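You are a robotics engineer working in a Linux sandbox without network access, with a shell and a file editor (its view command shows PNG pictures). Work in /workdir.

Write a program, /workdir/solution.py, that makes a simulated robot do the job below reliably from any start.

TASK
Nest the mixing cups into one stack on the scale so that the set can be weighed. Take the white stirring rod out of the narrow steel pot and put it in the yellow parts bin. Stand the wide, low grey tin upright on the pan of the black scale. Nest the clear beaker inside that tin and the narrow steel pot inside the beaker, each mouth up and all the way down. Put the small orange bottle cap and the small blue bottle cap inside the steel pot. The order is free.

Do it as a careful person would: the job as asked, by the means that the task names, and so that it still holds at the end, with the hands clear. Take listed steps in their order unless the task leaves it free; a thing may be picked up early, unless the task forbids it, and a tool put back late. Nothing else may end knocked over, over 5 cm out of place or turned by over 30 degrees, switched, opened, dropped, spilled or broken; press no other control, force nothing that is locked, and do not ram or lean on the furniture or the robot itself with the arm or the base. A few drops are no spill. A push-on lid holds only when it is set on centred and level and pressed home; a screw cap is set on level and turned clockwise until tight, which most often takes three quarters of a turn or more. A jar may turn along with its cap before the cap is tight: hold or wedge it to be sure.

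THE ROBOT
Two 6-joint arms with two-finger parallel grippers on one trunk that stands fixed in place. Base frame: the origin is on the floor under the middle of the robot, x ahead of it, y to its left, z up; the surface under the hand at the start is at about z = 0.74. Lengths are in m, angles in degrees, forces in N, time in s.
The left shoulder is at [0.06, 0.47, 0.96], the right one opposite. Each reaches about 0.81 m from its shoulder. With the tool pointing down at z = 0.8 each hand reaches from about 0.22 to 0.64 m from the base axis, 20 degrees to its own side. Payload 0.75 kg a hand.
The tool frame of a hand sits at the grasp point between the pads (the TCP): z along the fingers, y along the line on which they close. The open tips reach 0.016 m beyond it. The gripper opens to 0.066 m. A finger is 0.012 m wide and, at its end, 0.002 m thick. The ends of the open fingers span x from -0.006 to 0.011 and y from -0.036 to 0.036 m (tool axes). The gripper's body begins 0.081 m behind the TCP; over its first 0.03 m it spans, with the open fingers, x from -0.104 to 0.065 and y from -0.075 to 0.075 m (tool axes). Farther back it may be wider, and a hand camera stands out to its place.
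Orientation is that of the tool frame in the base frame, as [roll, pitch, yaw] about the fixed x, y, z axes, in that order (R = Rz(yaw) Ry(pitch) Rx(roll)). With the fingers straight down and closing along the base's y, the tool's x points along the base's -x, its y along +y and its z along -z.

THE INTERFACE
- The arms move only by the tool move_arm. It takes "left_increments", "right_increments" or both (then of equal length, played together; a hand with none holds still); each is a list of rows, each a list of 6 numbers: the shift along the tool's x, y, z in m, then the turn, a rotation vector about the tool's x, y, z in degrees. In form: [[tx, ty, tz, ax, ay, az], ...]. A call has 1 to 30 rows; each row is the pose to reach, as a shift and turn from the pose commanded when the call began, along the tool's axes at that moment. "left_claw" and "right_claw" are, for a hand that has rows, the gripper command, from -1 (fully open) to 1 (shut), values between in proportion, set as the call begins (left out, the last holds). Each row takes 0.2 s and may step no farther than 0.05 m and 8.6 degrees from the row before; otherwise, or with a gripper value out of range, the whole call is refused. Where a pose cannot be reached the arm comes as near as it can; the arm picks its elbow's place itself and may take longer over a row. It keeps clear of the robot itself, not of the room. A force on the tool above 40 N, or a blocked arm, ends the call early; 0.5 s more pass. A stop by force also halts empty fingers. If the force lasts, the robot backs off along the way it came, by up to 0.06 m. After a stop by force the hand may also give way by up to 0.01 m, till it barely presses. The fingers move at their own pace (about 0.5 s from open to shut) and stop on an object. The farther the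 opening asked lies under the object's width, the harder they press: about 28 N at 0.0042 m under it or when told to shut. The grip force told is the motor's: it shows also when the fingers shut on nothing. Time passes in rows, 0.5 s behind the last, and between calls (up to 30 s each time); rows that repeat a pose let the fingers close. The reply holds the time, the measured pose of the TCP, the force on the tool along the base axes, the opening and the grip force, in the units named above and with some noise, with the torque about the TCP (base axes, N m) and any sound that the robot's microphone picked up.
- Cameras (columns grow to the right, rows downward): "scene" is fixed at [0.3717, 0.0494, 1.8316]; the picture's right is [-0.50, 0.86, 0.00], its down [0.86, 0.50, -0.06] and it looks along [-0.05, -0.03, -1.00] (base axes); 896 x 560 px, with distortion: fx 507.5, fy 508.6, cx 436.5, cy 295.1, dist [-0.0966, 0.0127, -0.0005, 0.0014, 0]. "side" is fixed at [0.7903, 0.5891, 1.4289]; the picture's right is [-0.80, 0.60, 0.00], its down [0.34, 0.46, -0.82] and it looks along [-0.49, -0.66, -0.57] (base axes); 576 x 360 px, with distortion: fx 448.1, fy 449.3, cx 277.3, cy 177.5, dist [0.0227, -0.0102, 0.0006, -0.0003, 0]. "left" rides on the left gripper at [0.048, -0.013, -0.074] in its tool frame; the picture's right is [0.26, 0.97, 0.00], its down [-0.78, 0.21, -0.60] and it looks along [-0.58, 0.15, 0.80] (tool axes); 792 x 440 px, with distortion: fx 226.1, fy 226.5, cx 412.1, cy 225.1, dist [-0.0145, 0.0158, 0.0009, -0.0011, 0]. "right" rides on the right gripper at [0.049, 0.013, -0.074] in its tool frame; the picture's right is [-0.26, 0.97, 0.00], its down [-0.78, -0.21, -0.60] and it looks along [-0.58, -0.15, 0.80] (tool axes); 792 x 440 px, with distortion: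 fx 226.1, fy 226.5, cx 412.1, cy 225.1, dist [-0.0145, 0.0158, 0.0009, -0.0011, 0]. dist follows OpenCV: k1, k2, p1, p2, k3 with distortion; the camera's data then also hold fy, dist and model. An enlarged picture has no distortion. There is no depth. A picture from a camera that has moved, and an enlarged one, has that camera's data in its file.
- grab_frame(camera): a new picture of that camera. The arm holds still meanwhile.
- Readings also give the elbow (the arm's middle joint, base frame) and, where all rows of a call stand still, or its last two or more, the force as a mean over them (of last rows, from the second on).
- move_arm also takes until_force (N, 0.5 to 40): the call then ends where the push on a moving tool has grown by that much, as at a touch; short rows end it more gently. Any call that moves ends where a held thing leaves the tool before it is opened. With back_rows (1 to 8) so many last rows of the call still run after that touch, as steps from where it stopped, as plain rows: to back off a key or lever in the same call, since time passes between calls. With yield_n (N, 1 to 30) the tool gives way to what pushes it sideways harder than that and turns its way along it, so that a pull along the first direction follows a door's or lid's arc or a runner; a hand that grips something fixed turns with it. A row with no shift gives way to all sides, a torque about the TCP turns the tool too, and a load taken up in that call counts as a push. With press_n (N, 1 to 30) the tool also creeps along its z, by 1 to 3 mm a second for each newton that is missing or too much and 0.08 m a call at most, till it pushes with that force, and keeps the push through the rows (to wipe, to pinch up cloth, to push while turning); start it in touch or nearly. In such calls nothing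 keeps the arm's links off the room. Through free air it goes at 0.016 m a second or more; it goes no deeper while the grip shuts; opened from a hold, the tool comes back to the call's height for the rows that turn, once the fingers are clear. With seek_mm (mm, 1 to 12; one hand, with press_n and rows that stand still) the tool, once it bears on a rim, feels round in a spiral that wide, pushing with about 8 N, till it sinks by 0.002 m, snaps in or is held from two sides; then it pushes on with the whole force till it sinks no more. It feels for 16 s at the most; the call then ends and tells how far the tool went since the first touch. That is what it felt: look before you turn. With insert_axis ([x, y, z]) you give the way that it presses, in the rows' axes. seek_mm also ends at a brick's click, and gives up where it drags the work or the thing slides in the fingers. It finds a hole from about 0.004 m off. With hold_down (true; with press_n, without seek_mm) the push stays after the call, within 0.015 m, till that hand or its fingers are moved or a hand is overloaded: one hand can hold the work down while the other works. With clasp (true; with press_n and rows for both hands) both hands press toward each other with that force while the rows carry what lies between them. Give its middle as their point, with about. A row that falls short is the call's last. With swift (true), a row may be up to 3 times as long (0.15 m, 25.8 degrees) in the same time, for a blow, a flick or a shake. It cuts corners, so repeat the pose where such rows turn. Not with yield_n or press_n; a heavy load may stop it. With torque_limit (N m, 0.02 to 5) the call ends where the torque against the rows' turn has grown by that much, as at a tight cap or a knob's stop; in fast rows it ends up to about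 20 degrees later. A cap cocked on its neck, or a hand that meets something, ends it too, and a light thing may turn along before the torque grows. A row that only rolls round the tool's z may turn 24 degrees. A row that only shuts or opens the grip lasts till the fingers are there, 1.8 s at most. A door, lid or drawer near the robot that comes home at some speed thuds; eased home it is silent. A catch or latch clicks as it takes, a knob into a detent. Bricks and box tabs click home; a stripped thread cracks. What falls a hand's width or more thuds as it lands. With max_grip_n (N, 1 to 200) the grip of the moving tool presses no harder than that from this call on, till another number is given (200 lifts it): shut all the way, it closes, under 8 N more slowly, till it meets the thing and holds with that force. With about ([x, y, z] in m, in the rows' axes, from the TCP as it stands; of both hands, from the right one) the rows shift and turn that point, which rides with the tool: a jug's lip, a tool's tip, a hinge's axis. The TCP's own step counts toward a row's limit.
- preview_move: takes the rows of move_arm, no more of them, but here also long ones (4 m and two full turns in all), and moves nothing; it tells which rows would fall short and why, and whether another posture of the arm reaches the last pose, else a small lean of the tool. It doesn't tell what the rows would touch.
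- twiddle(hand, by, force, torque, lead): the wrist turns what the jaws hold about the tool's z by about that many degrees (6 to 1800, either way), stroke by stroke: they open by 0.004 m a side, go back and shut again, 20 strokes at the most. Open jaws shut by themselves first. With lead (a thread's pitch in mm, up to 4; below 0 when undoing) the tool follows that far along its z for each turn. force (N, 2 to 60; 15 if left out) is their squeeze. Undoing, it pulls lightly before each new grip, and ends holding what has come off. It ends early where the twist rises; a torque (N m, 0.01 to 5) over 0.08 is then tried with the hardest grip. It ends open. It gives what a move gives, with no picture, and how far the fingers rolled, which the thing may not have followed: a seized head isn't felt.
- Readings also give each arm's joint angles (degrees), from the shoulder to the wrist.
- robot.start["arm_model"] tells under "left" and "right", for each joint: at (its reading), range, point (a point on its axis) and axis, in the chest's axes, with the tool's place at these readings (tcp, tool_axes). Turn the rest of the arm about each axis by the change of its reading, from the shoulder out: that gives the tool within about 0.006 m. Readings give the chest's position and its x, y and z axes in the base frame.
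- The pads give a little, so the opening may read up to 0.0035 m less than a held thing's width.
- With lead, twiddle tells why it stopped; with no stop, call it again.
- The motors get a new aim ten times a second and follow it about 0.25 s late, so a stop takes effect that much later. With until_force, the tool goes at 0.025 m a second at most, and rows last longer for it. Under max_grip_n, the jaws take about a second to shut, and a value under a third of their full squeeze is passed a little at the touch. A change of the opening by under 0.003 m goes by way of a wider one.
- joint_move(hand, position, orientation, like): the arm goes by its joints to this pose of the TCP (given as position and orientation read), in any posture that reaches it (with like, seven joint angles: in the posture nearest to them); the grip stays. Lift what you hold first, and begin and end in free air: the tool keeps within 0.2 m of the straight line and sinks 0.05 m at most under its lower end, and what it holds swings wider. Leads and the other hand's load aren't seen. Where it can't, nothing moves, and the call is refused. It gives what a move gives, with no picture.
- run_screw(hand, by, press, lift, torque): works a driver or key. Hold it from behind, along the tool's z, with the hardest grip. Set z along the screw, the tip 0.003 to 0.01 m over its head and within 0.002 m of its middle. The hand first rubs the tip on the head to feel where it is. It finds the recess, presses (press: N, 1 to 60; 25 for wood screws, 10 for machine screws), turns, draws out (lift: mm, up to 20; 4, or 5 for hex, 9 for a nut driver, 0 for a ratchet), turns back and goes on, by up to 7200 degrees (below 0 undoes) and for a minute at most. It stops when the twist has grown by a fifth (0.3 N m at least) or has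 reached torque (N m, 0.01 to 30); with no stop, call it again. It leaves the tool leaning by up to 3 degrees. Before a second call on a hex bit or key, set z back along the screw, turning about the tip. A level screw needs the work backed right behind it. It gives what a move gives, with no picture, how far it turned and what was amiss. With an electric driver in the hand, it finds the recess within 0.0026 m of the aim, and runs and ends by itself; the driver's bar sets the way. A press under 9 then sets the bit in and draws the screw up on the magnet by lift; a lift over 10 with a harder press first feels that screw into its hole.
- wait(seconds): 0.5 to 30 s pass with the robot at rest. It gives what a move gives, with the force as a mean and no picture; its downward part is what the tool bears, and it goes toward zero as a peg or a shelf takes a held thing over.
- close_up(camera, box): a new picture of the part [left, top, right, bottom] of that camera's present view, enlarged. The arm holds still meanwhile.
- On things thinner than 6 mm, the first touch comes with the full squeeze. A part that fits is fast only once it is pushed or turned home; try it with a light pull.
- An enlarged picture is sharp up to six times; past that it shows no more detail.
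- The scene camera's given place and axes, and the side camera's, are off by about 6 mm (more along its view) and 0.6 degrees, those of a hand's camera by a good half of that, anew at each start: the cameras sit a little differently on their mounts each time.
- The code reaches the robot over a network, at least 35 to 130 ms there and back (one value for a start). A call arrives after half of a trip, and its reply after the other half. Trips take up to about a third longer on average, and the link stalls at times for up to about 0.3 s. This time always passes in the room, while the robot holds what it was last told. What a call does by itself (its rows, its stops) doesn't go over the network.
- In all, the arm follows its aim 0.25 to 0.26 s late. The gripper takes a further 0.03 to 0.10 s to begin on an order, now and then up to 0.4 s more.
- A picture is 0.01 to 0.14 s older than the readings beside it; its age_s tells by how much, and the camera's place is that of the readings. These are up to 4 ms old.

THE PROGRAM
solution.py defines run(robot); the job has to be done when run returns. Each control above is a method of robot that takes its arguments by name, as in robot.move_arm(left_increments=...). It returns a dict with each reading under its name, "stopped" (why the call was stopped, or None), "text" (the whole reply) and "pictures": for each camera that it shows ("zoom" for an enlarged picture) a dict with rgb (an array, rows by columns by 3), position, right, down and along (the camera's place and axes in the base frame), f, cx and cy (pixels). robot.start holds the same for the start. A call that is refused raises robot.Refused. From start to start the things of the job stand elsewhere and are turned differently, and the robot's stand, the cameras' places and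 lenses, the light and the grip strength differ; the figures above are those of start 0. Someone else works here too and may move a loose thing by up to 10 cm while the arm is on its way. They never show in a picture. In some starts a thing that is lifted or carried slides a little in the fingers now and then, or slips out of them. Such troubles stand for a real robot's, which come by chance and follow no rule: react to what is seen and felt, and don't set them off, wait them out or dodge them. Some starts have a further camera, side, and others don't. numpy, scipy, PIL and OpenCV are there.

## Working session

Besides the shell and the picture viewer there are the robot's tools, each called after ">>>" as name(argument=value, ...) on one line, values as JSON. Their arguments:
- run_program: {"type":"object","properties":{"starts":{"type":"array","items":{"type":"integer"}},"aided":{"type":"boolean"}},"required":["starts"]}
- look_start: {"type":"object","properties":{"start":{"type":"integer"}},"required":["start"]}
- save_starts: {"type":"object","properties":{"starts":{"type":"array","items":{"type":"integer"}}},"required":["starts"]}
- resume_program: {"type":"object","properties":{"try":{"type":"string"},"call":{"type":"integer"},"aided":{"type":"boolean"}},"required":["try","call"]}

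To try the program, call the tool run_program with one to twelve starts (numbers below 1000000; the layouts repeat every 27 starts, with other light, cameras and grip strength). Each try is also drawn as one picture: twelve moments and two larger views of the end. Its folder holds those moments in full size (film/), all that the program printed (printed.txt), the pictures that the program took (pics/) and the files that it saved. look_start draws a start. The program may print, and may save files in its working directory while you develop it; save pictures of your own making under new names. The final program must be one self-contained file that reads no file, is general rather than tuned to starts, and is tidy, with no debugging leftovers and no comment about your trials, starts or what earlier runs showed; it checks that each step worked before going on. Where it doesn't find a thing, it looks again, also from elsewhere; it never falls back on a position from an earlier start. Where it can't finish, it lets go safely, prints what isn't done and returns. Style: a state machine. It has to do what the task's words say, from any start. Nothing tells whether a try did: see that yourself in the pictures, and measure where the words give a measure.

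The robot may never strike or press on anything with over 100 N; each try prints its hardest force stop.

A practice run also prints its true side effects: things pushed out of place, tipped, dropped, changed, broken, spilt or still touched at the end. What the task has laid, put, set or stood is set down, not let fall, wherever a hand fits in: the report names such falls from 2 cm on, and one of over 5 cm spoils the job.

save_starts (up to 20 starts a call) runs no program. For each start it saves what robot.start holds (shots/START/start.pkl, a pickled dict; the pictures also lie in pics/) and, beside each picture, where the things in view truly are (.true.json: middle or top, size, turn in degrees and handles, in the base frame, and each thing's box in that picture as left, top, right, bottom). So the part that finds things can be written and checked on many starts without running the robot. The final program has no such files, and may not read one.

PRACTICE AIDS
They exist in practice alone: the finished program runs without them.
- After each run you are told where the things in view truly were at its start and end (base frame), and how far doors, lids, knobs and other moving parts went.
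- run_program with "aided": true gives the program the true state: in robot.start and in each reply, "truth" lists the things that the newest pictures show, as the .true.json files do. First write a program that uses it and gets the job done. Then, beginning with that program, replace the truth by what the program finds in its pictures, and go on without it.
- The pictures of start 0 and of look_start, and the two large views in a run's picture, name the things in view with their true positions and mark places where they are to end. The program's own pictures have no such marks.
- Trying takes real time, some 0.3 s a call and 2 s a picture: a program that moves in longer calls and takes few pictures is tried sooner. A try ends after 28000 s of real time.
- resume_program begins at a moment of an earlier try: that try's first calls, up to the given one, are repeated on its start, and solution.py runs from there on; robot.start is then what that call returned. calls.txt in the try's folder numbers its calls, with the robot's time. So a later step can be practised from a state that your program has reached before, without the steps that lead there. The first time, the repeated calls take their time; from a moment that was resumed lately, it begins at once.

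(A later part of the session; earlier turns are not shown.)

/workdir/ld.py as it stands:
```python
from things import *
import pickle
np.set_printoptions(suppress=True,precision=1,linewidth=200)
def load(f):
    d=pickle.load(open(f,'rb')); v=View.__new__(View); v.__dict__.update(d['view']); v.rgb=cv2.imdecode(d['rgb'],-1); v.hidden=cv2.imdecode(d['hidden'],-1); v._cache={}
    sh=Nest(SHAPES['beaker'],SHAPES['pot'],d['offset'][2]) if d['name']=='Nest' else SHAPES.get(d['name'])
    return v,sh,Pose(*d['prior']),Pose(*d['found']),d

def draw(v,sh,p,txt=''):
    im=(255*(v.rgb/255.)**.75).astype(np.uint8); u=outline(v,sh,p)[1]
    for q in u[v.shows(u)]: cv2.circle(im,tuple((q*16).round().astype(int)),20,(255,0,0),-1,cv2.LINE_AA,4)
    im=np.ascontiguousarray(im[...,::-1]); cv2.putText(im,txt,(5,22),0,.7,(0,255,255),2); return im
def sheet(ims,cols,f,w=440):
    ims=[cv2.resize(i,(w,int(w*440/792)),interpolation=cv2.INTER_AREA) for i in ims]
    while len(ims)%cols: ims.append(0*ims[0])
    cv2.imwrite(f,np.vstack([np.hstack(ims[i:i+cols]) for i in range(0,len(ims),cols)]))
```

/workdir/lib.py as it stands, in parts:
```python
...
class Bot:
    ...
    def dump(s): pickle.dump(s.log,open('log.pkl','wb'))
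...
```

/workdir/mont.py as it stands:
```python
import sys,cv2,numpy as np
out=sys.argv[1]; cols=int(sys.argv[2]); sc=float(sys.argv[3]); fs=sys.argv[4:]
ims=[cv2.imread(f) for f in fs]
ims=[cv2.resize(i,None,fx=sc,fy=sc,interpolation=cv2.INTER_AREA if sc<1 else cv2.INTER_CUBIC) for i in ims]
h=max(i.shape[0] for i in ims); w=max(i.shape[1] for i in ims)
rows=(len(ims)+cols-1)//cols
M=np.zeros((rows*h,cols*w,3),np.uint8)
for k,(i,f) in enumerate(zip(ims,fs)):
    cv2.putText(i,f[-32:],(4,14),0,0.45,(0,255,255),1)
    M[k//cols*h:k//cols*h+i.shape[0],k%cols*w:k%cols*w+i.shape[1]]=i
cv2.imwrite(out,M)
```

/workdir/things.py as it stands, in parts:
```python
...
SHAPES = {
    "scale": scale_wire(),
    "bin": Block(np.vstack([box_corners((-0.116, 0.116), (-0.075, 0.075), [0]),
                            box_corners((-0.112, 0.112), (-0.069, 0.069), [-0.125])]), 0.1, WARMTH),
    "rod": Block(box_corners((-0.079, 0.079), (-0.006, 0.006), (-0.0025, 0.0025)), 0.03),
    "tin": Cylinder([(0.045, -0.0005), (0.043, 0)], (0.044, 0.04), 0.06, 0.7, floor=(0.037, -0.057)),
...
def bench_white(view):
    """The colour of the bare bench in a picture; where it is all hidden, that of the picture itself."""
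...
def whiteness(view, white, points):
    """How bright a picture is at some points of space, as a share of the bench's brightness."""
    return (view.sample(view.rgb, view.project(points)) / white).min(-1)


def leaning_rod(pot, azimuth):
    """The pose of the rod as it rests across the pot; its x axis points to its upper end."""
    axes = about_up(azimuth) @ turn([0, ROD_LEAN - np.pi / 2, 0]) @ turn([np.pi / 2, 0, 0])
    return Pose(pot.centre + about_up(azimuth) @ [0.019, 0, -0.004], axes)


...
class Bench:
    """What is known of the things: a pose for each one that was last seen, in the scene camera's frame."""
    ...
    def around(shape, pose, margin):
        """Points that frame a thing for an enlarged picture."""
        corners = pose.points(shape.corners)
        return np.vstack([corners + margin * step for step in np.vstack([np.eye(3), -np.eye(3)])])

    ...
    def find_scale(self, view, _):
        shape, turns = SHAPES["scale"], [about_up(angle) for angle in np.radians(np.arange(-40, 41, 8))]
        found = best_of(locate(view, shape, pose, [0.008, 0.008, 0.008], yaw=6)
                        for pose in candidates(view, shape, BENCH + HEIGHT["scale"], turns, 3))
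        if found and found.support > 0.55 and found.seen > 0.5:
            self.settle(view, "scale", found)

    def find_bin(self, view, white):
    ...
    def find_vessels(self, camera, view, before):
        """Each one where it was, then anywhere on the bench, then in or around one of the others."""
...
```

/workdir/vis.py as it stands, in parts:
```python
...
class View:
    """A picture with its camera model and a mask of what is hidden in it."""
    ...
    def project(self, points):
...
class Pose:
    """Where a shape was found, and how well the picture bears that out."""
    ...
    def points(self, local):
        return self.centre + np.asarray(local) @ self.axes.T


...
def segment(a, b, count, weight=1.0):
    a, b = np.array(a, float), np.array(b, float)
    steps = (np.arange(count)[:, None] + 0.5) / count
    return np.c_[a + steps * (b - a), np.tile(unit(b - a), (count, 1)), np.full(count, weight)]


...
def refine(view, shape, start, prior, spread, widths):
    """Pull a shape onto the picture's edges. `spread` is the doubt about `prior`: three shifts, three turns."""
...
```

View /workdir/v/a.png

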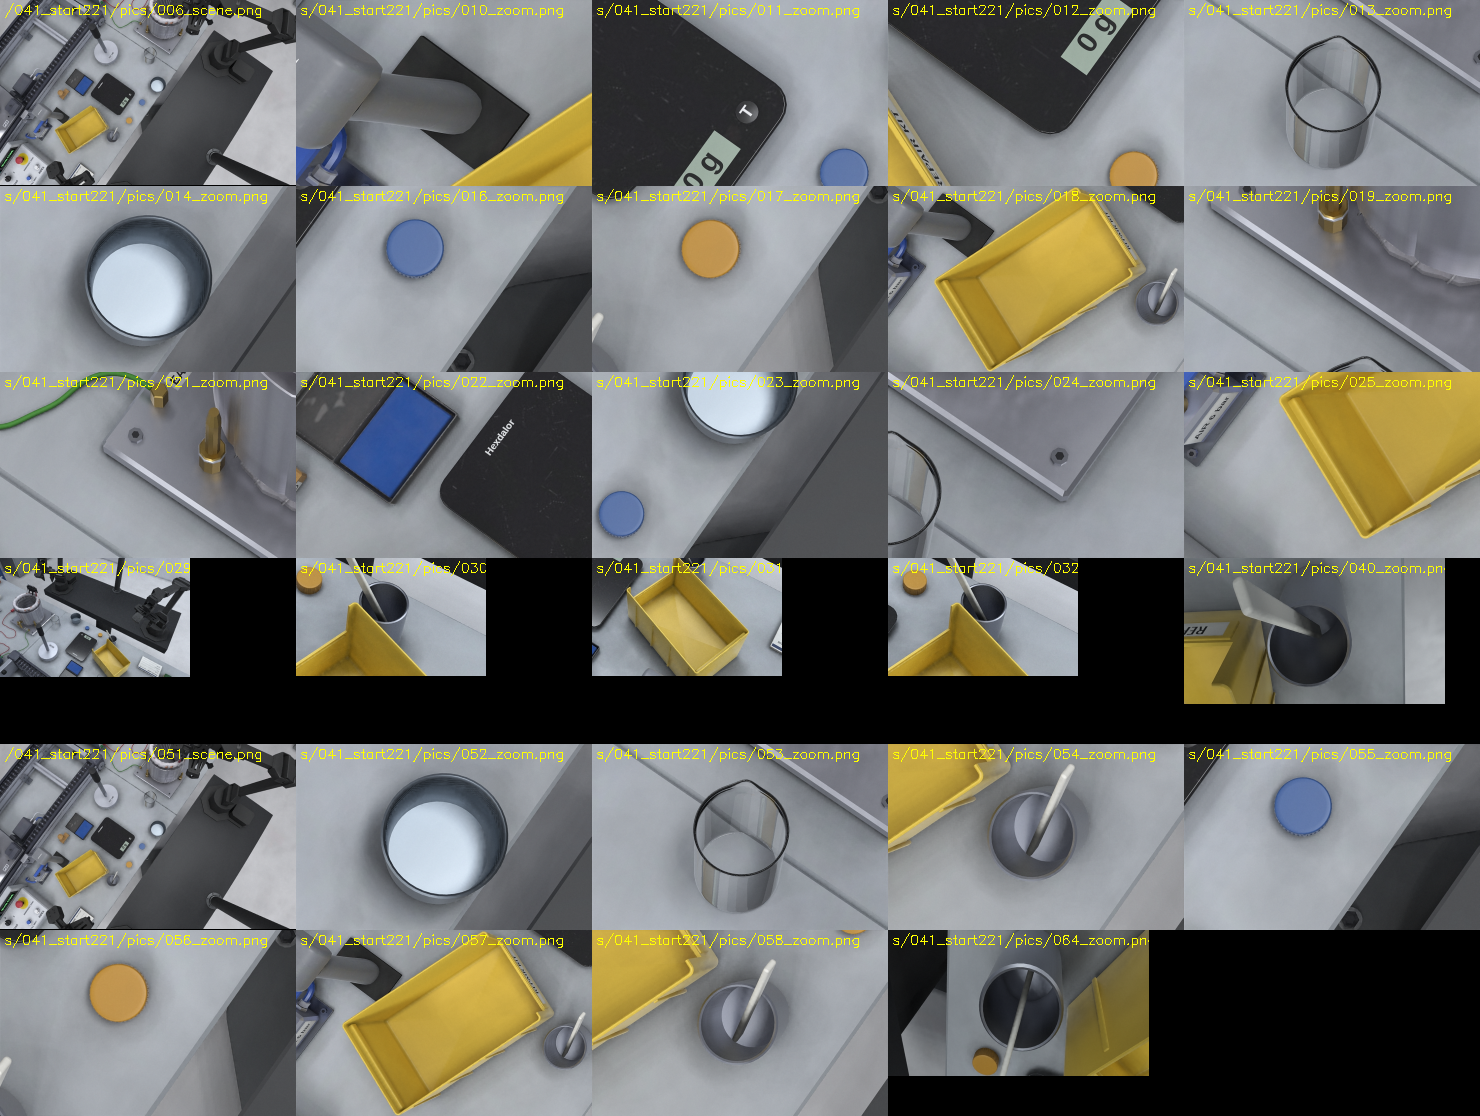

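```bash
cd /workdir && P=runs/041_start227/pics; ls $P/*.png | sed 's|.*/||' | sed -n 40,75p | tr '\n' ' '; python mont.py v/a.png 8 0.21 $(ls $P/*.png | sed -n 7,70p); python -c "
import cv2;print(cv2.imread('v/a.png').shape)"; sed -n '/^def sweep/,/^def /p;/^def best_apart/,/^def /p' vis.py
```

```text
050_side.png 052_zoom.png 053_zoom.png 060_zoom.png 064_zoom.png 070_zoom.png 073_scene.png 074_zoom.png 083_scene.png 084_zoom.png 085_zoom.png 086_zoom.png 087_zoom.png 088_zoom.png 089_zoom.png 090_zoom.png 091_zoom.png 093_zoom.png 094_zoom.png 095_zoom.png 096_zoom.png 097_zoom.png 101_side.png 102_zoom.png 103_zoom.png 110_zoom.png 123_scene.png 124_zoom.png 125_zoom.png 126_zoom.png 127_zoom.png 128_zoom.png 129_zoom.png 130_zoom.png 135_zoom.png 145_scene.png (944, 1504, 3)
def sweep(view, shape, pose, twists, shrink):
    """Coarse score of a shape at each of many small displacements from a pose."""
    points, _, normals, weights = outline(view, shape, pose)
    maps = view.edge_maps(shape.mix, shrink)
    bins = np.rint(np.arctan2(normals[:, 1], normals[:, 0]) * 8 / np.pi).astype(int) % 8
    scores = []
    for chunk in np.array_split(twists, 1 + len(twists) // 1000):
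        pixels = view.project(pose.centre + chunk[:, None, :3] + (points - pose.centre) @ turn(-chunk[:, 3:]))
        u, v = (np.clip((pixels[..., k] + 0.5) / shrink + 0.5, 0, maps.shape[2 - k] - 1).astype(int) for k in (0, 1))
        scores.append(np.where(view.shows(pixels), maps[bins, v, u], UNSEEN) @ weights / weights.sum())
    return np.concatenate(scores)


def best_apart(places, scores, count, gap):
def best_apart(places, scores, count, gap):
    """Indices of the best places that lie at least `gap` apart."""
    chosen, scores = [], scores.copy()
    while len(chosen) < count and scores.max() > -1:
        chosen.append(int(scores.argmax()))
        scores[np.linalg.norm(places - places[chosen[-1]], axis=1) < gap] = -2
    return chosen


def edge_profiles(view, mix, pixels, normals, span):
```

View /workdir/v/a.png

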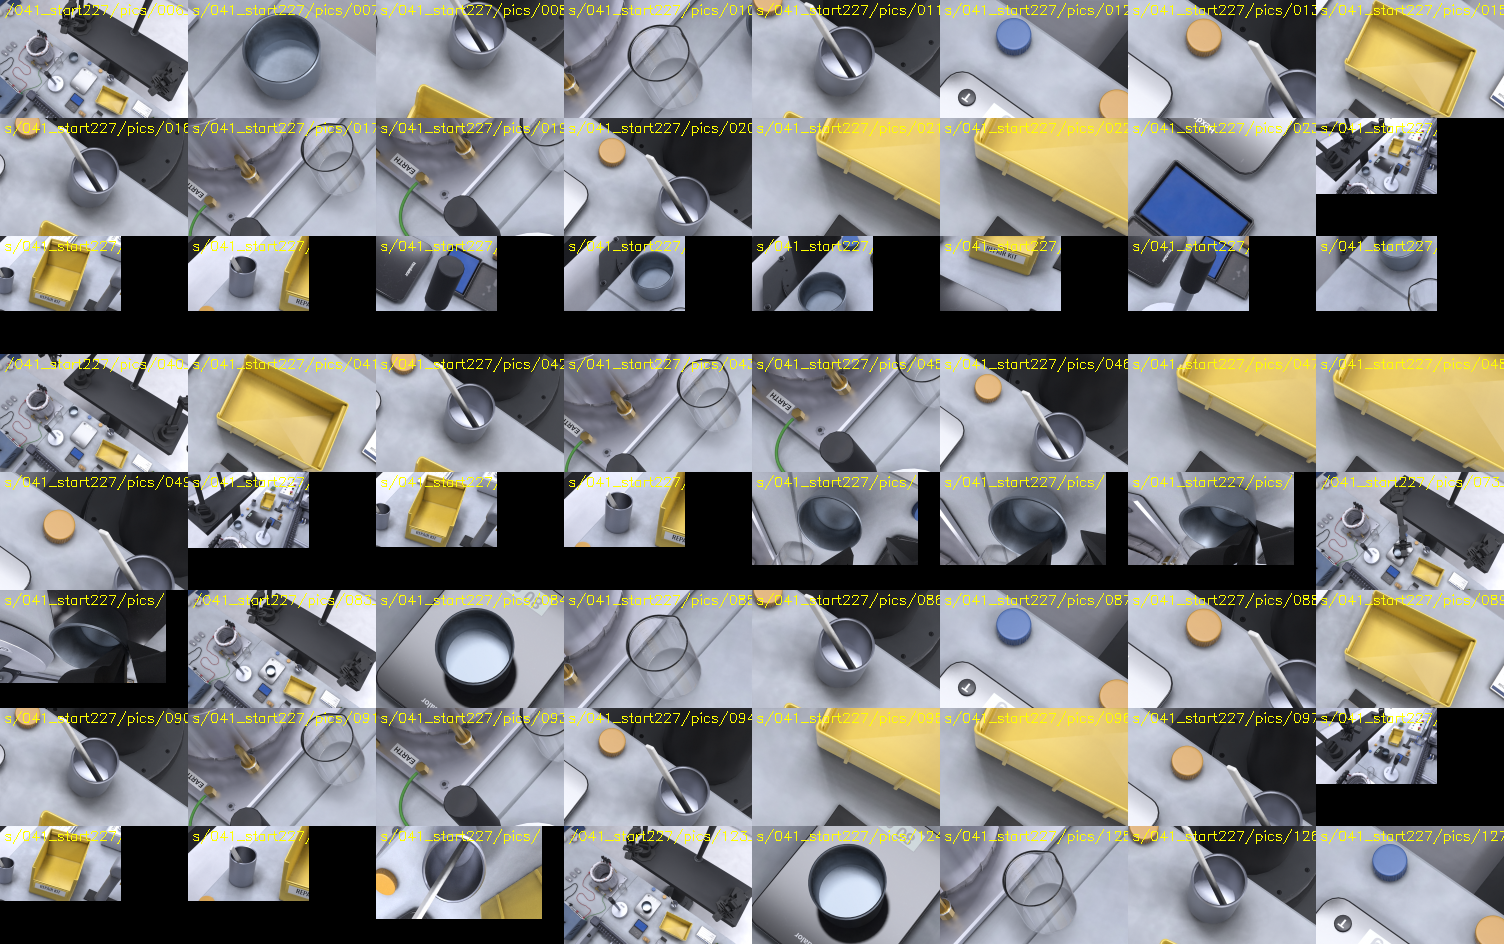

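```bash
cd /workdir && cat t18.py | head -60; sed -n '/^class View/,/^class Pose/p' vis.py | head -120; cat runs/041_start227/pics/006_scene.json
```

```text
from t10 import *
from plan import *
import sys,time
class R: pass
Hand.clears_robot=lambda *a: True
def world(s):
    r=R(); r.start=start(s); L=Link(r); hands=[Hand(L,'left'),Hand(L,'right')]; th=things(s); B=Bench(); v=L.lens['scene']
    for h,sg in zip(hands,(1,-1)):
        p=np.array([.27,sg*.39,1.08]); q=h.path(h.tip,h.joints(),[(p,h.posture(p,0))],.04)[-1]; at,A,_,_=h.chain.forward(q)
        L.reading=dict(L.reading); L.reading[h.name+'_position']=at; L.reading[h.name+'_orientation']=Rotation.from_matrix(A).as_euler('xyz',degrees=True)
        j=np.zeros(7); j[h.chain.used]=np.degrees(q); L.reading[h.name+'_joint angles']=j; h.goal=p,A
    for n,k in {'scale':'bench scale pan','bin':'repair kit bin','tin':'scrap tin','beaker':'lab beaker','pot':'stirrer pot','blue cap':'blue','orange cap':'orange'}.items():
        t=th[k]; B.settle(v,n,Pose(np.r_[(t.get('centre') or t['top'])[:2],BENCH+HEIGHT[n]],about_up(math.radians(t['yaw']+90))))
    B.at['rod']=leaning_rod(B.at['pot'],-np.pi/2); return B,hands
if __name__=='__main__':
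  for s in range(int(sys.argv[1]),int(sys.argv[2])):
    B,hands=world(s); P=Planner(B,hands); o='%2d'%s; t0=time.time()
    for i in range(11):
        t=P.next()
        if not t: break
        if isinstance(t,Push): o+=' | push %s t%d'%(t.hand.name[0],t.tilt); B.seated=True; B.rise=HOME_RISE
        elif t.name=='rod':
            o+=' rod %s c%.1f'%(t.hand.name[0],t.cost()); B.at['rod']=Pose(B.at['bin'].centre-.1185*UP,B.at['bin'].axes)
        else:
            o+=' | %s%s %s%d%s%s %.1f%s'%(t.name[:3],'' if t.host else '>%.2f,%.2f'%tuple(t.target[:2]),t.hand.name[0],t.tilt,'y%.0f'%np.degrees(t.yaw) if t.yaw else '','+' if t.side>0 else '-' if t.side else '',t.cost(),' S%.0f'%(np.linalg.norm(t.stations()[0]-t.hover())*1000) if t.host=='tin' else '')
            B.relocate(t.name,t.target-(.06*UP if t.name in CAPS and t.host else 0))
    print(o,'%.0fs'%(time.time()-t0),[n for n in HOST if not B.is_done(n)] or '',flush=True)
class View:
    """A picture with its camera model and a mask of what is hidden in it."""

    def __init__(self, picture):
        self.rgb = np.ascontiguousarray(picture["rgb"])
        self.height, self.width = self.rgb.shape[:2]
        self.place = np.array(picture["position"], float)
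        u, _, v = np.linalg.svd(np.array([picture[k] for k in ("right", "down", "along")], float).T)
        self.axes = u @ v
        self.focal = np.array([picture["f"], picture.get("fy", picture["f"])], float)
        self.centre = np.array([picture["cx"], picture["cy"]], float)
        self.dist = np.array(picture.get("dist", [0.0] * 5), float)
        self.hidden = np.zeros((self.height, self.width), np.uint8)
        self._cache = {}

    def depth(self, points):
        return (np.asarray(points) - self.place) @ self.axes[:, 2]

    def project(self, points):
        local = (np.asarray(points) - self.place) @ self.axes
        xy = local[..., :2] / np.maximum(local[..., 2:], 1e-3)
        if self.dist.any():
            xy = np.clip(xy, -2.2, 2.2)
            k1, k2, p1, p2, k3 = self.dist
            x, y = xy[..., 0], xy[..., 1]
            r2 = x * x + y * y
            gain = 1 + r2 * (k1 + r2 * (k2 + r2 * k3))
            xy = np.stack([x * gain + 2 * p1 * x * y + p2 * (r2 + 2 * x * x),
                           y * gain + 2 * p2 * x * y + p1 * (r2 + 2 * y * y)], -1)
        return xy * self.focal + self.centre

    def ray(self, pixels):
        pixels = np.asarray(pixels, float)
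        matrix = np.array([[self.focal[0], 0, self.centre[0]], [0, self.focal[1], self.centre[1]], [0, 0, 1]])
        xy = cv2.undistortPointsIter(pixels.reshape(-1, 1, 2), matrix, self.dist, None, None, (3, 30, 1e-8))
        xy = xy.reshape(pixels.shape)
        return np.concatenate([xy, np.ones_like(xy[..., :1])], -1) @ self.axes.T

    def on_level(self, pixels, z):
        ray = self.ray(pixels)
        return self.place + ray * ((z - self.place[2]) / ray[..., 2:])

    def pixel_size(self, point):
        return self.depth(point) / self.focal[0]

    def sample(self, image, pixels):
        pixels = np.asarray(pixels, np.float32)
        flat = pixels.reshape(-1, pixels.shape[-2], 2)
        out = cv2.remap(image, flat, None, cv2.INTER_LINEAR, borderMode=cv2.BORDER_REPLICATE)
        return out.reshape(pixels.shape[:-1] + image.shape[2:])

    def shows(self, pixels):
        u, v = np.rint(pixels[..., 0]).astype(int), np.rint(pixels[..., 1]).astype(int)
        inside = (u >= 2) & (v >= 2) & (u < self.width - 2) & (v < self.height - 2)
        return inside & (self.hidden[np.clip(v, 0, self.height - 1), np.clip(u, 0, self.width - 1)] == 0)

    def hide(self, points, margin=3):
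        """Mask the convex outline of some points of space."""
        hull = cv2.convexHull(np.clip(self.project(points), -9000, 9000).astype(np.int32))
        cv2.fillConvexPoly(self.hidden, hull, 1)
        cv2.polylines(self.hidden, [hull], True, 1, 2 * margin + 1)

    def hide_loop(self, points, width):
        """Mask a band along a closed line in space, if it lies ahead."""
        if self.depth(points).min() > 0.03:
            thickness = 1 + int(width / self.pixel_size(points.mean(0)))
            cv2.polylines(self.hidden, [np.clip(self.project(points), -9000, 9000).astype(np.int32)], True, 1, thickness)

    def tone(self, mix):
        """The picture as one channel, in units of its grain."""
        if mix not in self._cache:
            tone = cv2.GaussianBlur(np.sqrt(self.rgb.astype(np.float32) + 6) @ np.float32(mix), (0, 0), 0.7)
            slope = cv2.Sobel(cv2.blur(tone, (1, 7)), -1, 1, 0) / 8
            grain = np.median(np.abs(slope - cv2.blur(slope, (7, 1)))) * 1.5
            self._cache[mix] = tone / max(grain, 0.012)
        return self._cache[mix]

    def edge_maps(self, mix, shrink):
        """For eight directions, how clear an edge lies near each pixel of the picture made smaller."""
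        if (mix, shrink) not in self._cache:
            tone = cv2.resize(self.tone(mix), None, fx=1 / shrink, fy=1 / shrink, interpolation=cv2.INTER_AREA)
            gx, gy = (cv2.Sobel(tone, -1, *order) / 8 for order in ((1, 0), (0, 1)))
            x, y = np.meshgrid(np.arange(-5, 6), np.arange(-5, 6))
            maps = []
            for angle in np.arange(8) * np.pi / 8:
                c, s = math.cos(angle), math.sin(angle)
                kernel = np.exp(-(x * c + y * s) ** 2 / 0.4 - (y * c - x * s) ** 2 / 12).astype(np.float32)
                across = np.abs(cv2.filter2D(c * gx + s * gy, -1, kernel / kernel.sum()))
                along = cv2.filter2D(np.abs(c * gy - s * gx), -1, kernel / kernel.sum())
                edge = np.maximum(across - 0.8 * along, 0)
                maps.append(cv2.GaussianBlur(cv2.dilate(clarity(edge), np.ones((2, 2))), (0, 0), 0.7))
            self._cache[mix, shrink] = np.array(maps)
        return self._cache[mix, shrink]


def clarity(slope):
    """From 0 for grain to 1 for a strong edge."""
    return np.clip(np.log(np.maximum(slope, 1.5) / 1.5) / math.log(12), 0, 1) ** 0.7


class Pose:
{"position": [0.7222, 0.1704, 2.1054], "right": [-0.6026, 0.798, 0.0], "down": [0.7378, 0.5571, -0.3811], "along": [-0.3042, -0.2297, -0.9245], "f": 719.3, "cx": 436.5, "cy": 295.1, "fy": 720.9, "dist": [-0.0966, 0.0127, -0.0005, 0.0014, 0], "model": "radial", "age_s": 0.084}
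```

```bash
cd /workdir && cat lib.py ld.py 2>/dev/null | head -70; ls shots | tr '\n' ' '; sed -n '/^def edge_profiles/,$p' vis.py
```

```text
import numpy as np, cv2, pickle, math, json
from scipy.spatial.transform import Rotation as Rot
SH={'left':np.array([.06,.47,.96]),'right':np.array([.06,-.47,.96])}
def rpy(o): return Rot.from_euler('xyz',o,degrees=True).as_matrix()
def torpy(R): return Rot.from_matrix(R).as_euler('xyz',degrees=True)
def pose(r,h): return np.array(r[h+'_position']),rpy(r[h+'_orientation'])
def toolR(head,tilt,roll=0):
    "head: azimuth (deg) the tool leans toward / camera looks toward"
    D=np.diag([-1.,1,-1])
    return Rot.from_euler('z',head,degrees=True).as_matrix()@Rot.from_euler('y',-tilt,degrees=True).as_matrix()@D@Rot.from_euler('z',roll,degrees=True).as_matrix()
def azim(h,p): return math.degrees(math.atan2(p[1]-SH[h][1],p[0]-SH[h][0]))
class Cam:
    def __init__(s,p):
        s.rgb=p.get('rgb'); s.p=np.array(p['position'],float)
        M=np.array([p['right'],p['down'],p['along']],float).T
        u,_,v=np.linalg.svd(M); s.R=u@v
        s.K=np.array([[p['f'],0,p['cx']],[0,p.get('fy',p['f']),p['cy']],[0,0,1.]])
        s.d=np.array(p.get('dist',[0]*5),float)
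    def pc(s,X):
        X=np.asarray(X,float); x=X[...,0]/X[...,2]; y=X[...,1]/X[...,2]
        k1,k2,p1,p2,k3=s.d; r2=x*x+y*y; g=1+r2*(k1+r2*(k2+r2*k3))
        return np.stack([s.K[0,0]*(x*g+2*p1*x*y+p2*(r2+2*x*x))+s.K[0,2],s.K[1,1]*(y*g+p1*(r2+2*y*y)+2*p2*x*y)+s.K[1,2]],-1)
    def proj(s,X): return s.pc((np.asarray(X,float)-s.p)@s.R)
    def rayc(s,uv):
        uv=np.asarray(uv,float); n=cv2.undistortPointsIter(uv.reshape(-1,1,2),s.K,s.d,None,None,(3,30,1e-8)).reshape(uv.shape)
        return np.concatenate([n,np.ones(n.shape[:-1]+(1,))],-1)
    def ray(s,uv): return s.rayc(uv)@s.R.T
    def plane(s,uv,z):
        d=s.ray(uv); return s.p+d*((z-s.p[2])/d[...,2])[...,None]
    def top(s,c,z,half,res):
        g=np.arange(-half,half+res/2,res); X,Y=np.meshgrid(c[0]+g,c[1]+g,indexing='ij')
        uv=s.proj(np.stack([X,Y,np.full_like(X,z)],-1)).astype(np.float32)
        return cv2.remap(s.rgb,uv[...,0],uv[...,1],cv2.INTER_LINEAR)
def load(f):
    d=json.load(open(f[:-4]+'.json')); d['rgb']=cv2.imread(f)[...,::-1].copy(); return Cam(d)
def save(f,rgb): cv2.imwrite(f,rgb[...,::-1] if rgb.ndim==3 else rgb)
class Bot:
    def __init__(s,robot): s.r=robot; s.last=robot.start; s.log=[]
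    def call(s,n,**k):
        r=getattr(s.r,n)(**k)
        if 'left_position' in r: s.last=r
        if r['stopped']: print('STOPPED',r['stopped'])
        return r
    def go(s,h,p,R=None,step=.04,hold=1,**k):
        p0,R0=pose(s.last,h); R=R0 if R is None else R
        d=R0.T@(np.array(p)-p0); w=Rot.from_matrix(R0.T@R).as_rotvec(degrees=True)
        n=max(1,math.ceil(max(np.linalg.norm(d)/step,np.linalg.norm(w)/8)))
        rows=[list(d*i/n)+list(w*i/n) for i in range(1,n+1)]; rows+=[rows[-1]]*hold
        return s.call('move_arm',**{h+'_increments':rows},**k)
    def at(s,h,p,R=None,it=3,**k):
        R=pose(s.last,h)[1] if R is None else R
        for i in range(it):
            s.go(h,p,R,**k); q,Q=pose(s.last,h)
            e=(q-p)*1000; a=Rot.from_matrix(Q@R.T).as_rotvec(degrees=True)
            print('  at',h,i,e.round(1),a.round(1),s.last[h+'_ft_force'])
            if np.linalg.norm(e)<1: break
    def claw(s,h,w,**k):
        return s.call('move_arm',**{h+'_increments':[[0]*6],h+'_claw':float(np.clip(1-2*w/.066,-1,1))},**k)
    def pic(s,c,box=None,tag=''):
        r=s.call('grab_frame',camera=c) if box is None else s.call('close_up',camera=c,box=[int(b) for b in box])
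        p=list(r['pictures'].values())[0]
        s.log.append(dict(tag=tag,cam=c,pic=p,read={k:v for k,v in s.last.items() if k not in('pictures','text')},truth=r.get('truth')))
        return Cam(p)
    def dump(s): pickle.dump(s.log,open('log.pkl','wb'))
def truth(r):
    t=r['truth']; t=t['things'] if isinstance(t,dict) else t
    return t
from things import *
import pickle
np.set_printoptions(suppress=True,precision=1,linewidth=200)
0 1 10 11 12 13 14 15 16 17 18 19 2 20 21 22 23 24 25 26 27 28 29 3 30 31 32 33 34 35 36 37 38 39 4 5 6 7 8 9 def edge_profiles(view, mix, pixels, normals, span):
    """Edge clarity along each normal, kept at its peaks only, with their exact offsets."""
    offsets = np.arange(-math.ceil(span) - 1.5, math.ceil(span) + 2, 0.5)
    tangents = np.c_[-normals[:, 1], normals[:, 0]]
    line = pixels[:, None] + offsets[:, None] * normals[:, None]
    tone = sum(view.sample(view.tone(mix), line + k * tangents[:, None]) for k in (-3, -1.5, 0, 1.5, 3)) / 5
    slope = np.abs(tone[:, 3:] - tone[:, :-3]) / 1.5
    before, here, after = slope[:, :-2], slope[:, 1:-1], slope[:, 2:]
    peak = (here > before) & (here >= after)
    exact = (offsets[3:] + offsets[:-3])[1:-1] / 2 + 0.25 * (after - before) / np.maximum(2 * here - before - after, 1e-6)
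    return np.where(peak, clarity(here), 0), np.where(peak, exact, 0)


def unlikeliness(twists, spread):
    squares = (twists / np.maximum(spread, 0.001)) ** 2
    return (0.004 * squares + 0.002 * squares ** 2).sum(-1)


def refine(view, shape, start, prior, spread, widths):
    """Pull a shape onto the picture's edges. `spread` is the doubt about `prior`: three shifts, three turns."""
    pose = Pose(start.centre, start.axes)
    stiffness = np.diag(1 / spread ** 2)
    for index, width in enumerate(widths):
        points, pixels, normals, weights = outline(view, shape, pose)
        visible = weights * view.shows(pixels)
        away = np.r_[pose.centre - prior.centre, rotvec_of(pose.axes @ prior.axes.T)]
        clear, offsets = edge_profiles(view, shape.mix, pixels, normals, 2.5 * width)
        match = clear * np.exp(-0.5 * (offsets / width) ** 2)
        pick = np.arange(len(match)), match.argmax(1)
        if index < len(widths) - 1:
            trust = visible * match[pick] / (width * width + 1.0)
            jacobian = edge_jacobian(view, pose, points, pixels, normals)
            pose = moved(pose, np.linalg.solve(jacobian.T @ (jacobian * trust[:, None]) + stiffness,
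                                               jacobian.T @ (trust * offsets[pick]) - stiffness @ away))
    pose.seen = visible.sum() / weights.sum()
    pose.support = float(match[pick] @ visible / max(visible.sum(), 1e-6))
    pose.score = pose.support * pose.seen + UNSEEN * (1 - pose.seen) - unlikeliness(away, spread)
    return pose


def doubt(shift, lean, yaw):
    return 0.7 * np.maximum(np.r_[shift, np.radians([lean, lean, yaw])], 1e-7)


def coarseness(view, shape, pose):
    """By how much a picture may be made smaller with a shape still well drawn in it."""
    return 2 ** int(np.clip(round(math.log2(max(shape.size / view.pixel_size(pose.centre), 1) / 22)), 0, 3))


def polish(view, shape, start, prior, shift, lean=0.0, yaw=0.0):
    """Fit a shape from a start that is nearly right."""
    fine = max(1.0, coarseness(view, shape, prior) / 3.2)
    return refine(view, shape, start, prior, doubt(shift, lean, yaw), fine * np.array([2, 1.6, 1.3, 1.3, 1, 1, 1]))


def locate(view, shape, prior, shift, lean=0.0, yaw=0.0):
    """Find a shape within `shift` (x, y, z) of a prior pose, leaning or turned by up to some degrees."""
    random, spread, shrink = np.random.default_rng(0), doubt(shift, lean, yaw), coarseness(view, shape, prior)
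    points, pixels, normals, weights = outline(view, shape, prior)
    jacobian = edge_jacobian(view, prior, points, pixels, normals)
    metric = jacobian.T @ (jacobian * weights[:, None]) / weights.sum()
    twists = random.uniform(-1, 1, (5000, 6)) * spread / 0.7
    for level in (shrink, shrink, max(shrink // 2, 1)):
        scores = sweep(view, shape, prior, twists, level) - unlikeliness(twists, spread)
        root = np.linalg.cholesky(metric / level ** 2 + np.diag(4 / spread ** 2))
        parents = twists[best_apart(twists @ root, scores, 30, 0.9)]
        children = 0.45 * random.standard_normal((60, len(parents), 6)) @ np.linalg.inv(root)
        twists = np.vstack([parents, (parents + children).reshape(-1, 6)])
    leans = [np.radians([0, 0, 0, size * math.cos(angle), size * math.sin(angle), 0])
             for size in (2, 4.5) if size < 2 * lean for angle in size + np.arange(6) * np.pi / 3]
    found = prior
    for hops in (parents[:12], leans, 0.8 * random.standard_normal((10, 6)) @ np.linalg.inv(root)):
        found = best_of(polish(view, shape, moved(found, hop), prior, shift, lean, yaw) for hop in [np.zeros(6), *hops])
    return found


def best_of(poses):
    return max(poses, key=lambda pose: pose.score, default=None)


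def finger_point(opening, side, x, y, back):
    return [x, side * (opening / 2 + y), -back]


def finger_wire(opening):
    """The outline of both finger blades, from the middle between their tips."""
    parts = []
    for side in (-1, 1):
        ends = [finger_point(opening, side, *p) for p in (
            (0.0038, 0, 0), (-0.0038, 0, 0), (-0.0055, 0.0002, 0.002), (-0.0224, 0.0048, 0.05),
            (0.0052, 0.0032, 0.002), (0.011, 0.015, 0.03))]
        parts += [segment(*ends[0:2], 10), segment(*ends[2:4], 20), segment(*ends[4:6], 20)]
    return Wire(parts, 0.02)


def finger_hulls(opening):
    """Convex pieces that together cover both fingers."""
    blade = [(x, y, back) for back, xs, ys in ((0, (-0.005, 0.005), (0, 0.0025)),
                                               (0.05, (-0.0226, 0.0155), (0.0048, 0.024)))
             for x in xs for y in ys]
    root = [(x, y, back) for back, xs, ys in ((0.05, (-0.0226, 0.018), (0.0048, 0.024)),
                                              (0.058, (-0.026, 0.027), (0.0055, 0.027)),
                                              (0.07, (-0.031, 0.027), (0.0065, 0.027)),
                                              (0.085, (-0.024, 0.018), (0.0065, 0.027)))
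            for x in xs for y in ys]
    return [np.array([finger_point(opening, side, *p) for p in piece]) for side in (-1, 1) for piece in (blade, root)]
```

```bash
cd /workdir && cat > t44.py <<'E'
from things import *
import glob,json,os,sys,pickle
np.set_printoptions(suppress=True,precision=2,linewidth=200)
def pic(f):
    d=json.load(open(f[:-4]+'.json')); d['rgb']=cv2.imread(f)[...,::-1].copy(); return d
def first(run,k=1):
    fs=sorted(glob.glob(run+'/pics/*.png')); sc=[f for f in fs if f.endswith('scene.png')]
    if len(sc)<=k: return None
    i=fs.index(sc[k]); S=pic(sc[k]); Z=[]
    for f in fs[i+1:]:
        if not f.endswith('zoom.png'): break
        z=pic(f)
        if np.linalg.norm(np.array(z['position'])-S['position'])>1e-3: break
        Z.append(z)
    return S,Z
def cam(S,Z,log=None):
    V=View(S)
    def look(points=None):
        if points is None: return View(S)
        best,bd=None,1e9
        for z in Z:
            v=View(z); p=v.project(points); lo,hi=p.min(0),p.max(0); size=np.array([v.width,v.height])
            out=max((-lo/size).max(),(hi/size-1).max(),0); fill=((hi-lo)/size).max()
            d=3*out+abs(1-fill)
            if d<bd and out<0.2: best,bd=v,d
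        if log is not None: log.append(bd)
        return best or View(S)
    return look
if __name__=='__main__':
    data={}
    runs=[r for p in sys.argv[1:] for r in sorted(glob.glob('runs/'+p+'*'))]
    for r in runs:
        x=first(r)
        if not x: continue
        S,Z=x; c=cam(S,Z); B=Bench(); v=c(); white=bench_white(v)
        B.find_scale(v,white); B.find_bin(v,white); B.find_vessels(c,v,{})
        if 'pot' not in B.at: print(r,'NO POT'); continue
        zoom=c(B.around(SHAPES['pot'],B.at['pot'],0.05)); data[r]=(B.at['pot'].centre,B.at['pot'].axes,white,[z for z in Z if np.allclose(View(z).centre,zoom.centre)][0])
        print(r,'ok',flush=True)
    pickle.dump(data,open('rods_%s.pkl'%sys.argv[1],'wb'))
E
ls runs | cut -c1-3 | uniq -c | tail -12; (timeout 500 python t44.py 041 037 > o1.txt 2>&1 &) ; timeout 500 python t44.py 036 035 > o2.txt 2>&1; sleep 20; grep -v ok o1.txt o2.txt; wc -l o1.txt o2.txt
```

```text
      2 030
      8 031
      1 032
      1 033
     12 034
     12 035
     12 036
     10 037
      6 038
      5 039
      4 040
     12 041
o1.txt:runs/041_start221 NO POT
 22 o1.txt
 24 o2.txt
 46 total
```

```bash
cd /workdir && cat > t45.py <<'E'
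from t44 import *
data={}
for f in glob.glob('rods_*.pkl'): data.update(pickle.load(open(f,'rb')))
shape=SHAPES['rod']; tiles=[]
for r,(c,A,white,z) in sorted(data.items()):
    zoom=View(z); pot=Pose(c,A)
    az=np.arange(0,360,3); rests=[leaning_rod(pot,a) for a in np.radians(az)]
    fits=[refine(zoom,shape,rest,rest,np.repeat([0.002,0.03],3),[3,2.5,2,1.5,1.5]) for rest in rests]
    end=segment((0.066,0,0),(0.079,0,0),6)[:,:3]
    W=np.array([whiteness(zoom,white,f.points(end)).max() for f in fits]); S=np.array([f.score for f in fits])
    near=np.abs(az-270)<13; i=np.where(near,S,-1).argmax(); j=np.where(np.abs(az-270)>25,S,-1).argmax(); k=np.where((np.abs(az-270)>25)&(W>1),S,-1).argmax()
    print(r[5:],'true az %d S %.2f W %.2f | other az %d S %.2f W %.2f | other white az %d S %.2f | white'%(az[i],S[i],W[i],az[j],S[j],W[j],az[k],S[k]),white)
    im=z['rgb'].copy()
    for p in zoom.project(fits[i].points(shape.corners)): cv2.circle(im,tuple(np.int32(p)),3,(255,0,0),-1)
    cv2.putText(im,r[5:],(10,40),0,1.3,(255,255,0),2); tiles.append(cv2.resize(im,(224,140),interpolation=cv2.INTER_AREA))
while len(tiles)%7: tiles.append(tiles[0]*0)
cv2.imwrite('v/a.png',np.vstack([np.hstack(tiles[i:i+7]) for i in range(0,len(tiles),7)])[...,::-1])
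E
timeout 500 python t45.py
```

```text
035_start166 true az 267 S 0.61 W 1.04 | other az 156 S 0.45 W 0.89 | other white az 111 S 0.23 | white [171. 171. 179.]
035_start168 true az 270 S 0.76 W 1.18 | other az 303 S 0.38 W 0.57 | other white az 60 S 0.37 | white [165. 182. 200.]
035_start169 true az 267 S 0.67 W 1.12 | other az 300 S 0.39 W 0.55 | other white az 219 S 0.26 | white [183. 200. 227.]
035_start172 true az 270 S 0.94 W 1.27 | other az 78 S 0.55 W 0.98 | other white az 84 S 0.33 | white [159. 159. 160.]
035_start173 true az 270 S 0.76 W 1.28 | other az 69 S 0.55 W 0.73 | other white az 102 S 0.27 | white [163. 162. 165.]
035_start176 true az 270 S 0.68 W 1.15 | other az 54 S 0.51 W 0.43 | other white az 126 S 0.25 | white [148. 151. 157.]
035_start177 true az 273 S 0.59 W 0.79 | other az 24 S 0.45 W 0.66 | other white az 75 S 0.30 | white [173. 179. 184.]
035_start180 true az 270 S 0.61 W 1.23 | other az 303 S 0.40 W 0.55 | other white az 36 S 0.36 | white [164. 169. 172.]
035_start181 true az 270 S 0.55 W 1.29 | other az 309 S 0.38 W 0.71 | other white az 351 S 0.33 | white [115. 146. 175.]
035_start183 true az 270 S 0.87 W 1.25 | other az 72 S 0.47 W 0.99 | other white az 75 S 0.38 | white [140. 141. 148.]
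035_start185 true az 267 S 0.63 W 1.24 | other az 318 S 0.40 W 0.55 | other white az 42 S 0.28 | white [143. 142. 145.]
035_start186 true az 270 S 0.96 W 1.29 | other az 78 S 0.44 W 0.99 | other white az 168 S 0.26 | white [162. 164. 174.]
036_start0 true az 270 S 0.95 W 1.33 | other az 78 S 0.52 W 1.02 | other white az 78 S 0.52 | white [144. 151. 162.]
036_start1 true az 273 S 0.49 W 0.73 | other az 12 S 0.41 W 0.81 | other white az 33 S 0.33 | white [154. 155. 162.]
036_start165 true az 270 S 0.90 W 1.08 | other az 75 S 0.57 W 0.88 | other white az 90 S 0.27 | white [228. 228. 236.]
036_start167 true az 267 S 0.57 W 0.93 | other az 240 S 0.38 W 0.80 | other white az 147 S 0.29 | white [188. 193. 208.]
036_start169 true az 267 S 0.67 W 1.12 | other az 303 S 0.38 W 0.55 | other white az 219 S 0.25 | white [183. 200. 227.]
036_start170 true az 273 S 0.52 W 0.95 | other az 309 S 0.41 W 0.55 | other white az 222 S 0.32 | white [187. 183. 187.]
036_start174 true az 270 S 0.54 W 1.17 | other az 300 S 0.41 W 0.61 | other white az 27 S 0.28 | white [157. 169. 185.]
036_start178 true az 273 S 0.50 W 0.63 | other az 18 S 0.44 W 0.54 | other white az 117 S 0.22 | white [162. 176. 194.]
036_start179 true az 273 S 0.50 W 0.83 | other az 297 S 0.40 W 0.65 | other white az 96 S 0.21 | white [165. 156. 156.]
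036_start184 true az 270 S 0.94 W 1.35 | other az 81 S 0.61 W 0.95 | other white az 93 S 0.36 | white [124. 129. 136.]
036_start188 true az 276 S 0.64 W 0.73 | other az 297 S 0.51 W 0.49 | other white az 240 S 0.32 | white [162. 157. 157.]
036_start81 true az 270 S 0.43 W 1.19 | other az 48 S 0.53 W 0.51 | other white az 303 S 0.30 | white [156. 166. 180.]
037_start167 true az 267 S 0.66 W 0.92 | other az 240 S 0.37 W 0.79 | other white az 147 S 0.29 | white [188. 193. 208.]
037_start179 true az 273 S 0.51 W 0.83 | other az 297 S 0.40 W 0.65 | other white az 96 S 0.21 | white [165. 156. 156.]
037_start184 true az 270 S 0.94 W 1.35 | other az 81 S 0.61 W 0.95 | other white az 93 S 0.36 | white [125. 129. 136.]
037_start190 true az 270 S 0.90 W 1.25 | other az 69 S 0.47 W 1.03 | other white az 69 S 0.47 | white [162. 171. 188.]
037_start192 true az 270 S 0.58 W 1.16 | other az 51 S 0.45 W 0.63 | other white az 81 S 0.29 | white [173. 178. 188.]
037_start196 true az 270 S 0.68 W 1.19 | other az 315 S 0.40 W 0.52 | other white az 189 S 0.26 | white [182. 186. 200.]
037_start199 true az 270 S 0.86 W 1.25 | other az 63 S 0.48 W 1.06 | other white az 63 S 0.48 | white [190. 185. 191.]
037_start210 true az 270 S 0.89 W 1.31 | other az 78 S 0.50 W 1.03 | other white az 78 S 0.50 | white [163. 160. 166.]
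037_start211 true az 270 S 0.64 W 1.21 | other az 48 S 0.40 W 0.98 | other white az 57 S 0.30 | white [160. 162. 169.]
037_start215 true az 267 S 0.62 W 1.17 | other az 303 S 0.44 W 0.53 | other white az 222 S 0.25 | white [199. 201. 209.]
041_start216 true az 267 S 0.61 W 1.31 | other az 60 S 0.52 W 0.61 | other white az 96 S 0.40 | white [164. 174. 186.]
041_start217 true az 270 S 0.82 W 1.18 | other az 63 S 0.56 W 0.76 | other white az 150 S 0.33 | white [189. 194. 199.]
041_start218 true az 270 S 0.81 W 1.21 | other az 63 S 0.44 W 1.00 | other white az 60 S 0.40 | white [167. 168. 179.]
041_start219 true az 270 S 0.81 W 1.19 | other az 63 S 0.44 W 1.00 | other white az 93 S 0.28 | white [159. 159. 162.]
041_start220 true az 273 S 0.57 W 1.08 | other az 303 S 0.40 W 0.54 | other white az 216 S 0.26 | white [194. 192. 195.]
041_start222 true az 273 S 0.54 W 0.94 | other az 303 S 0.41 W 0.51 | other white az 45 S 0.26 | white [164. 180. 213.]
041_start223 true az 273 S 0.58 W 0.76 | other az 18 S 0.48 W 0.67 | other white az 54 S 0.30 | white [178. 182. 184.]
041_start224 true az 267 S 0.60 W 1.17 | other az 36 S 0.48 W 0.82 | other white az 231 S 0.27 | white [165. 166. 179.]
041_start225 true az 267 S 0.67 W 1.16 | other az 39 S 0.54 W 0.69 | other white az 120 S 0.27 | white [173. 189. 207.]
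041_start226 true az 270 S 0.81 W 1.20 | other az 60 S 0.46 W 0.96 | other white az 66 S 0.33 | white [158. 169. 183.]
041_start227 true az 273 S 0.41 W 1.00 | other az 42 S 0.54 W 0.57 | other white az 0 S 0.28 | white [193. 198. 213.]
```

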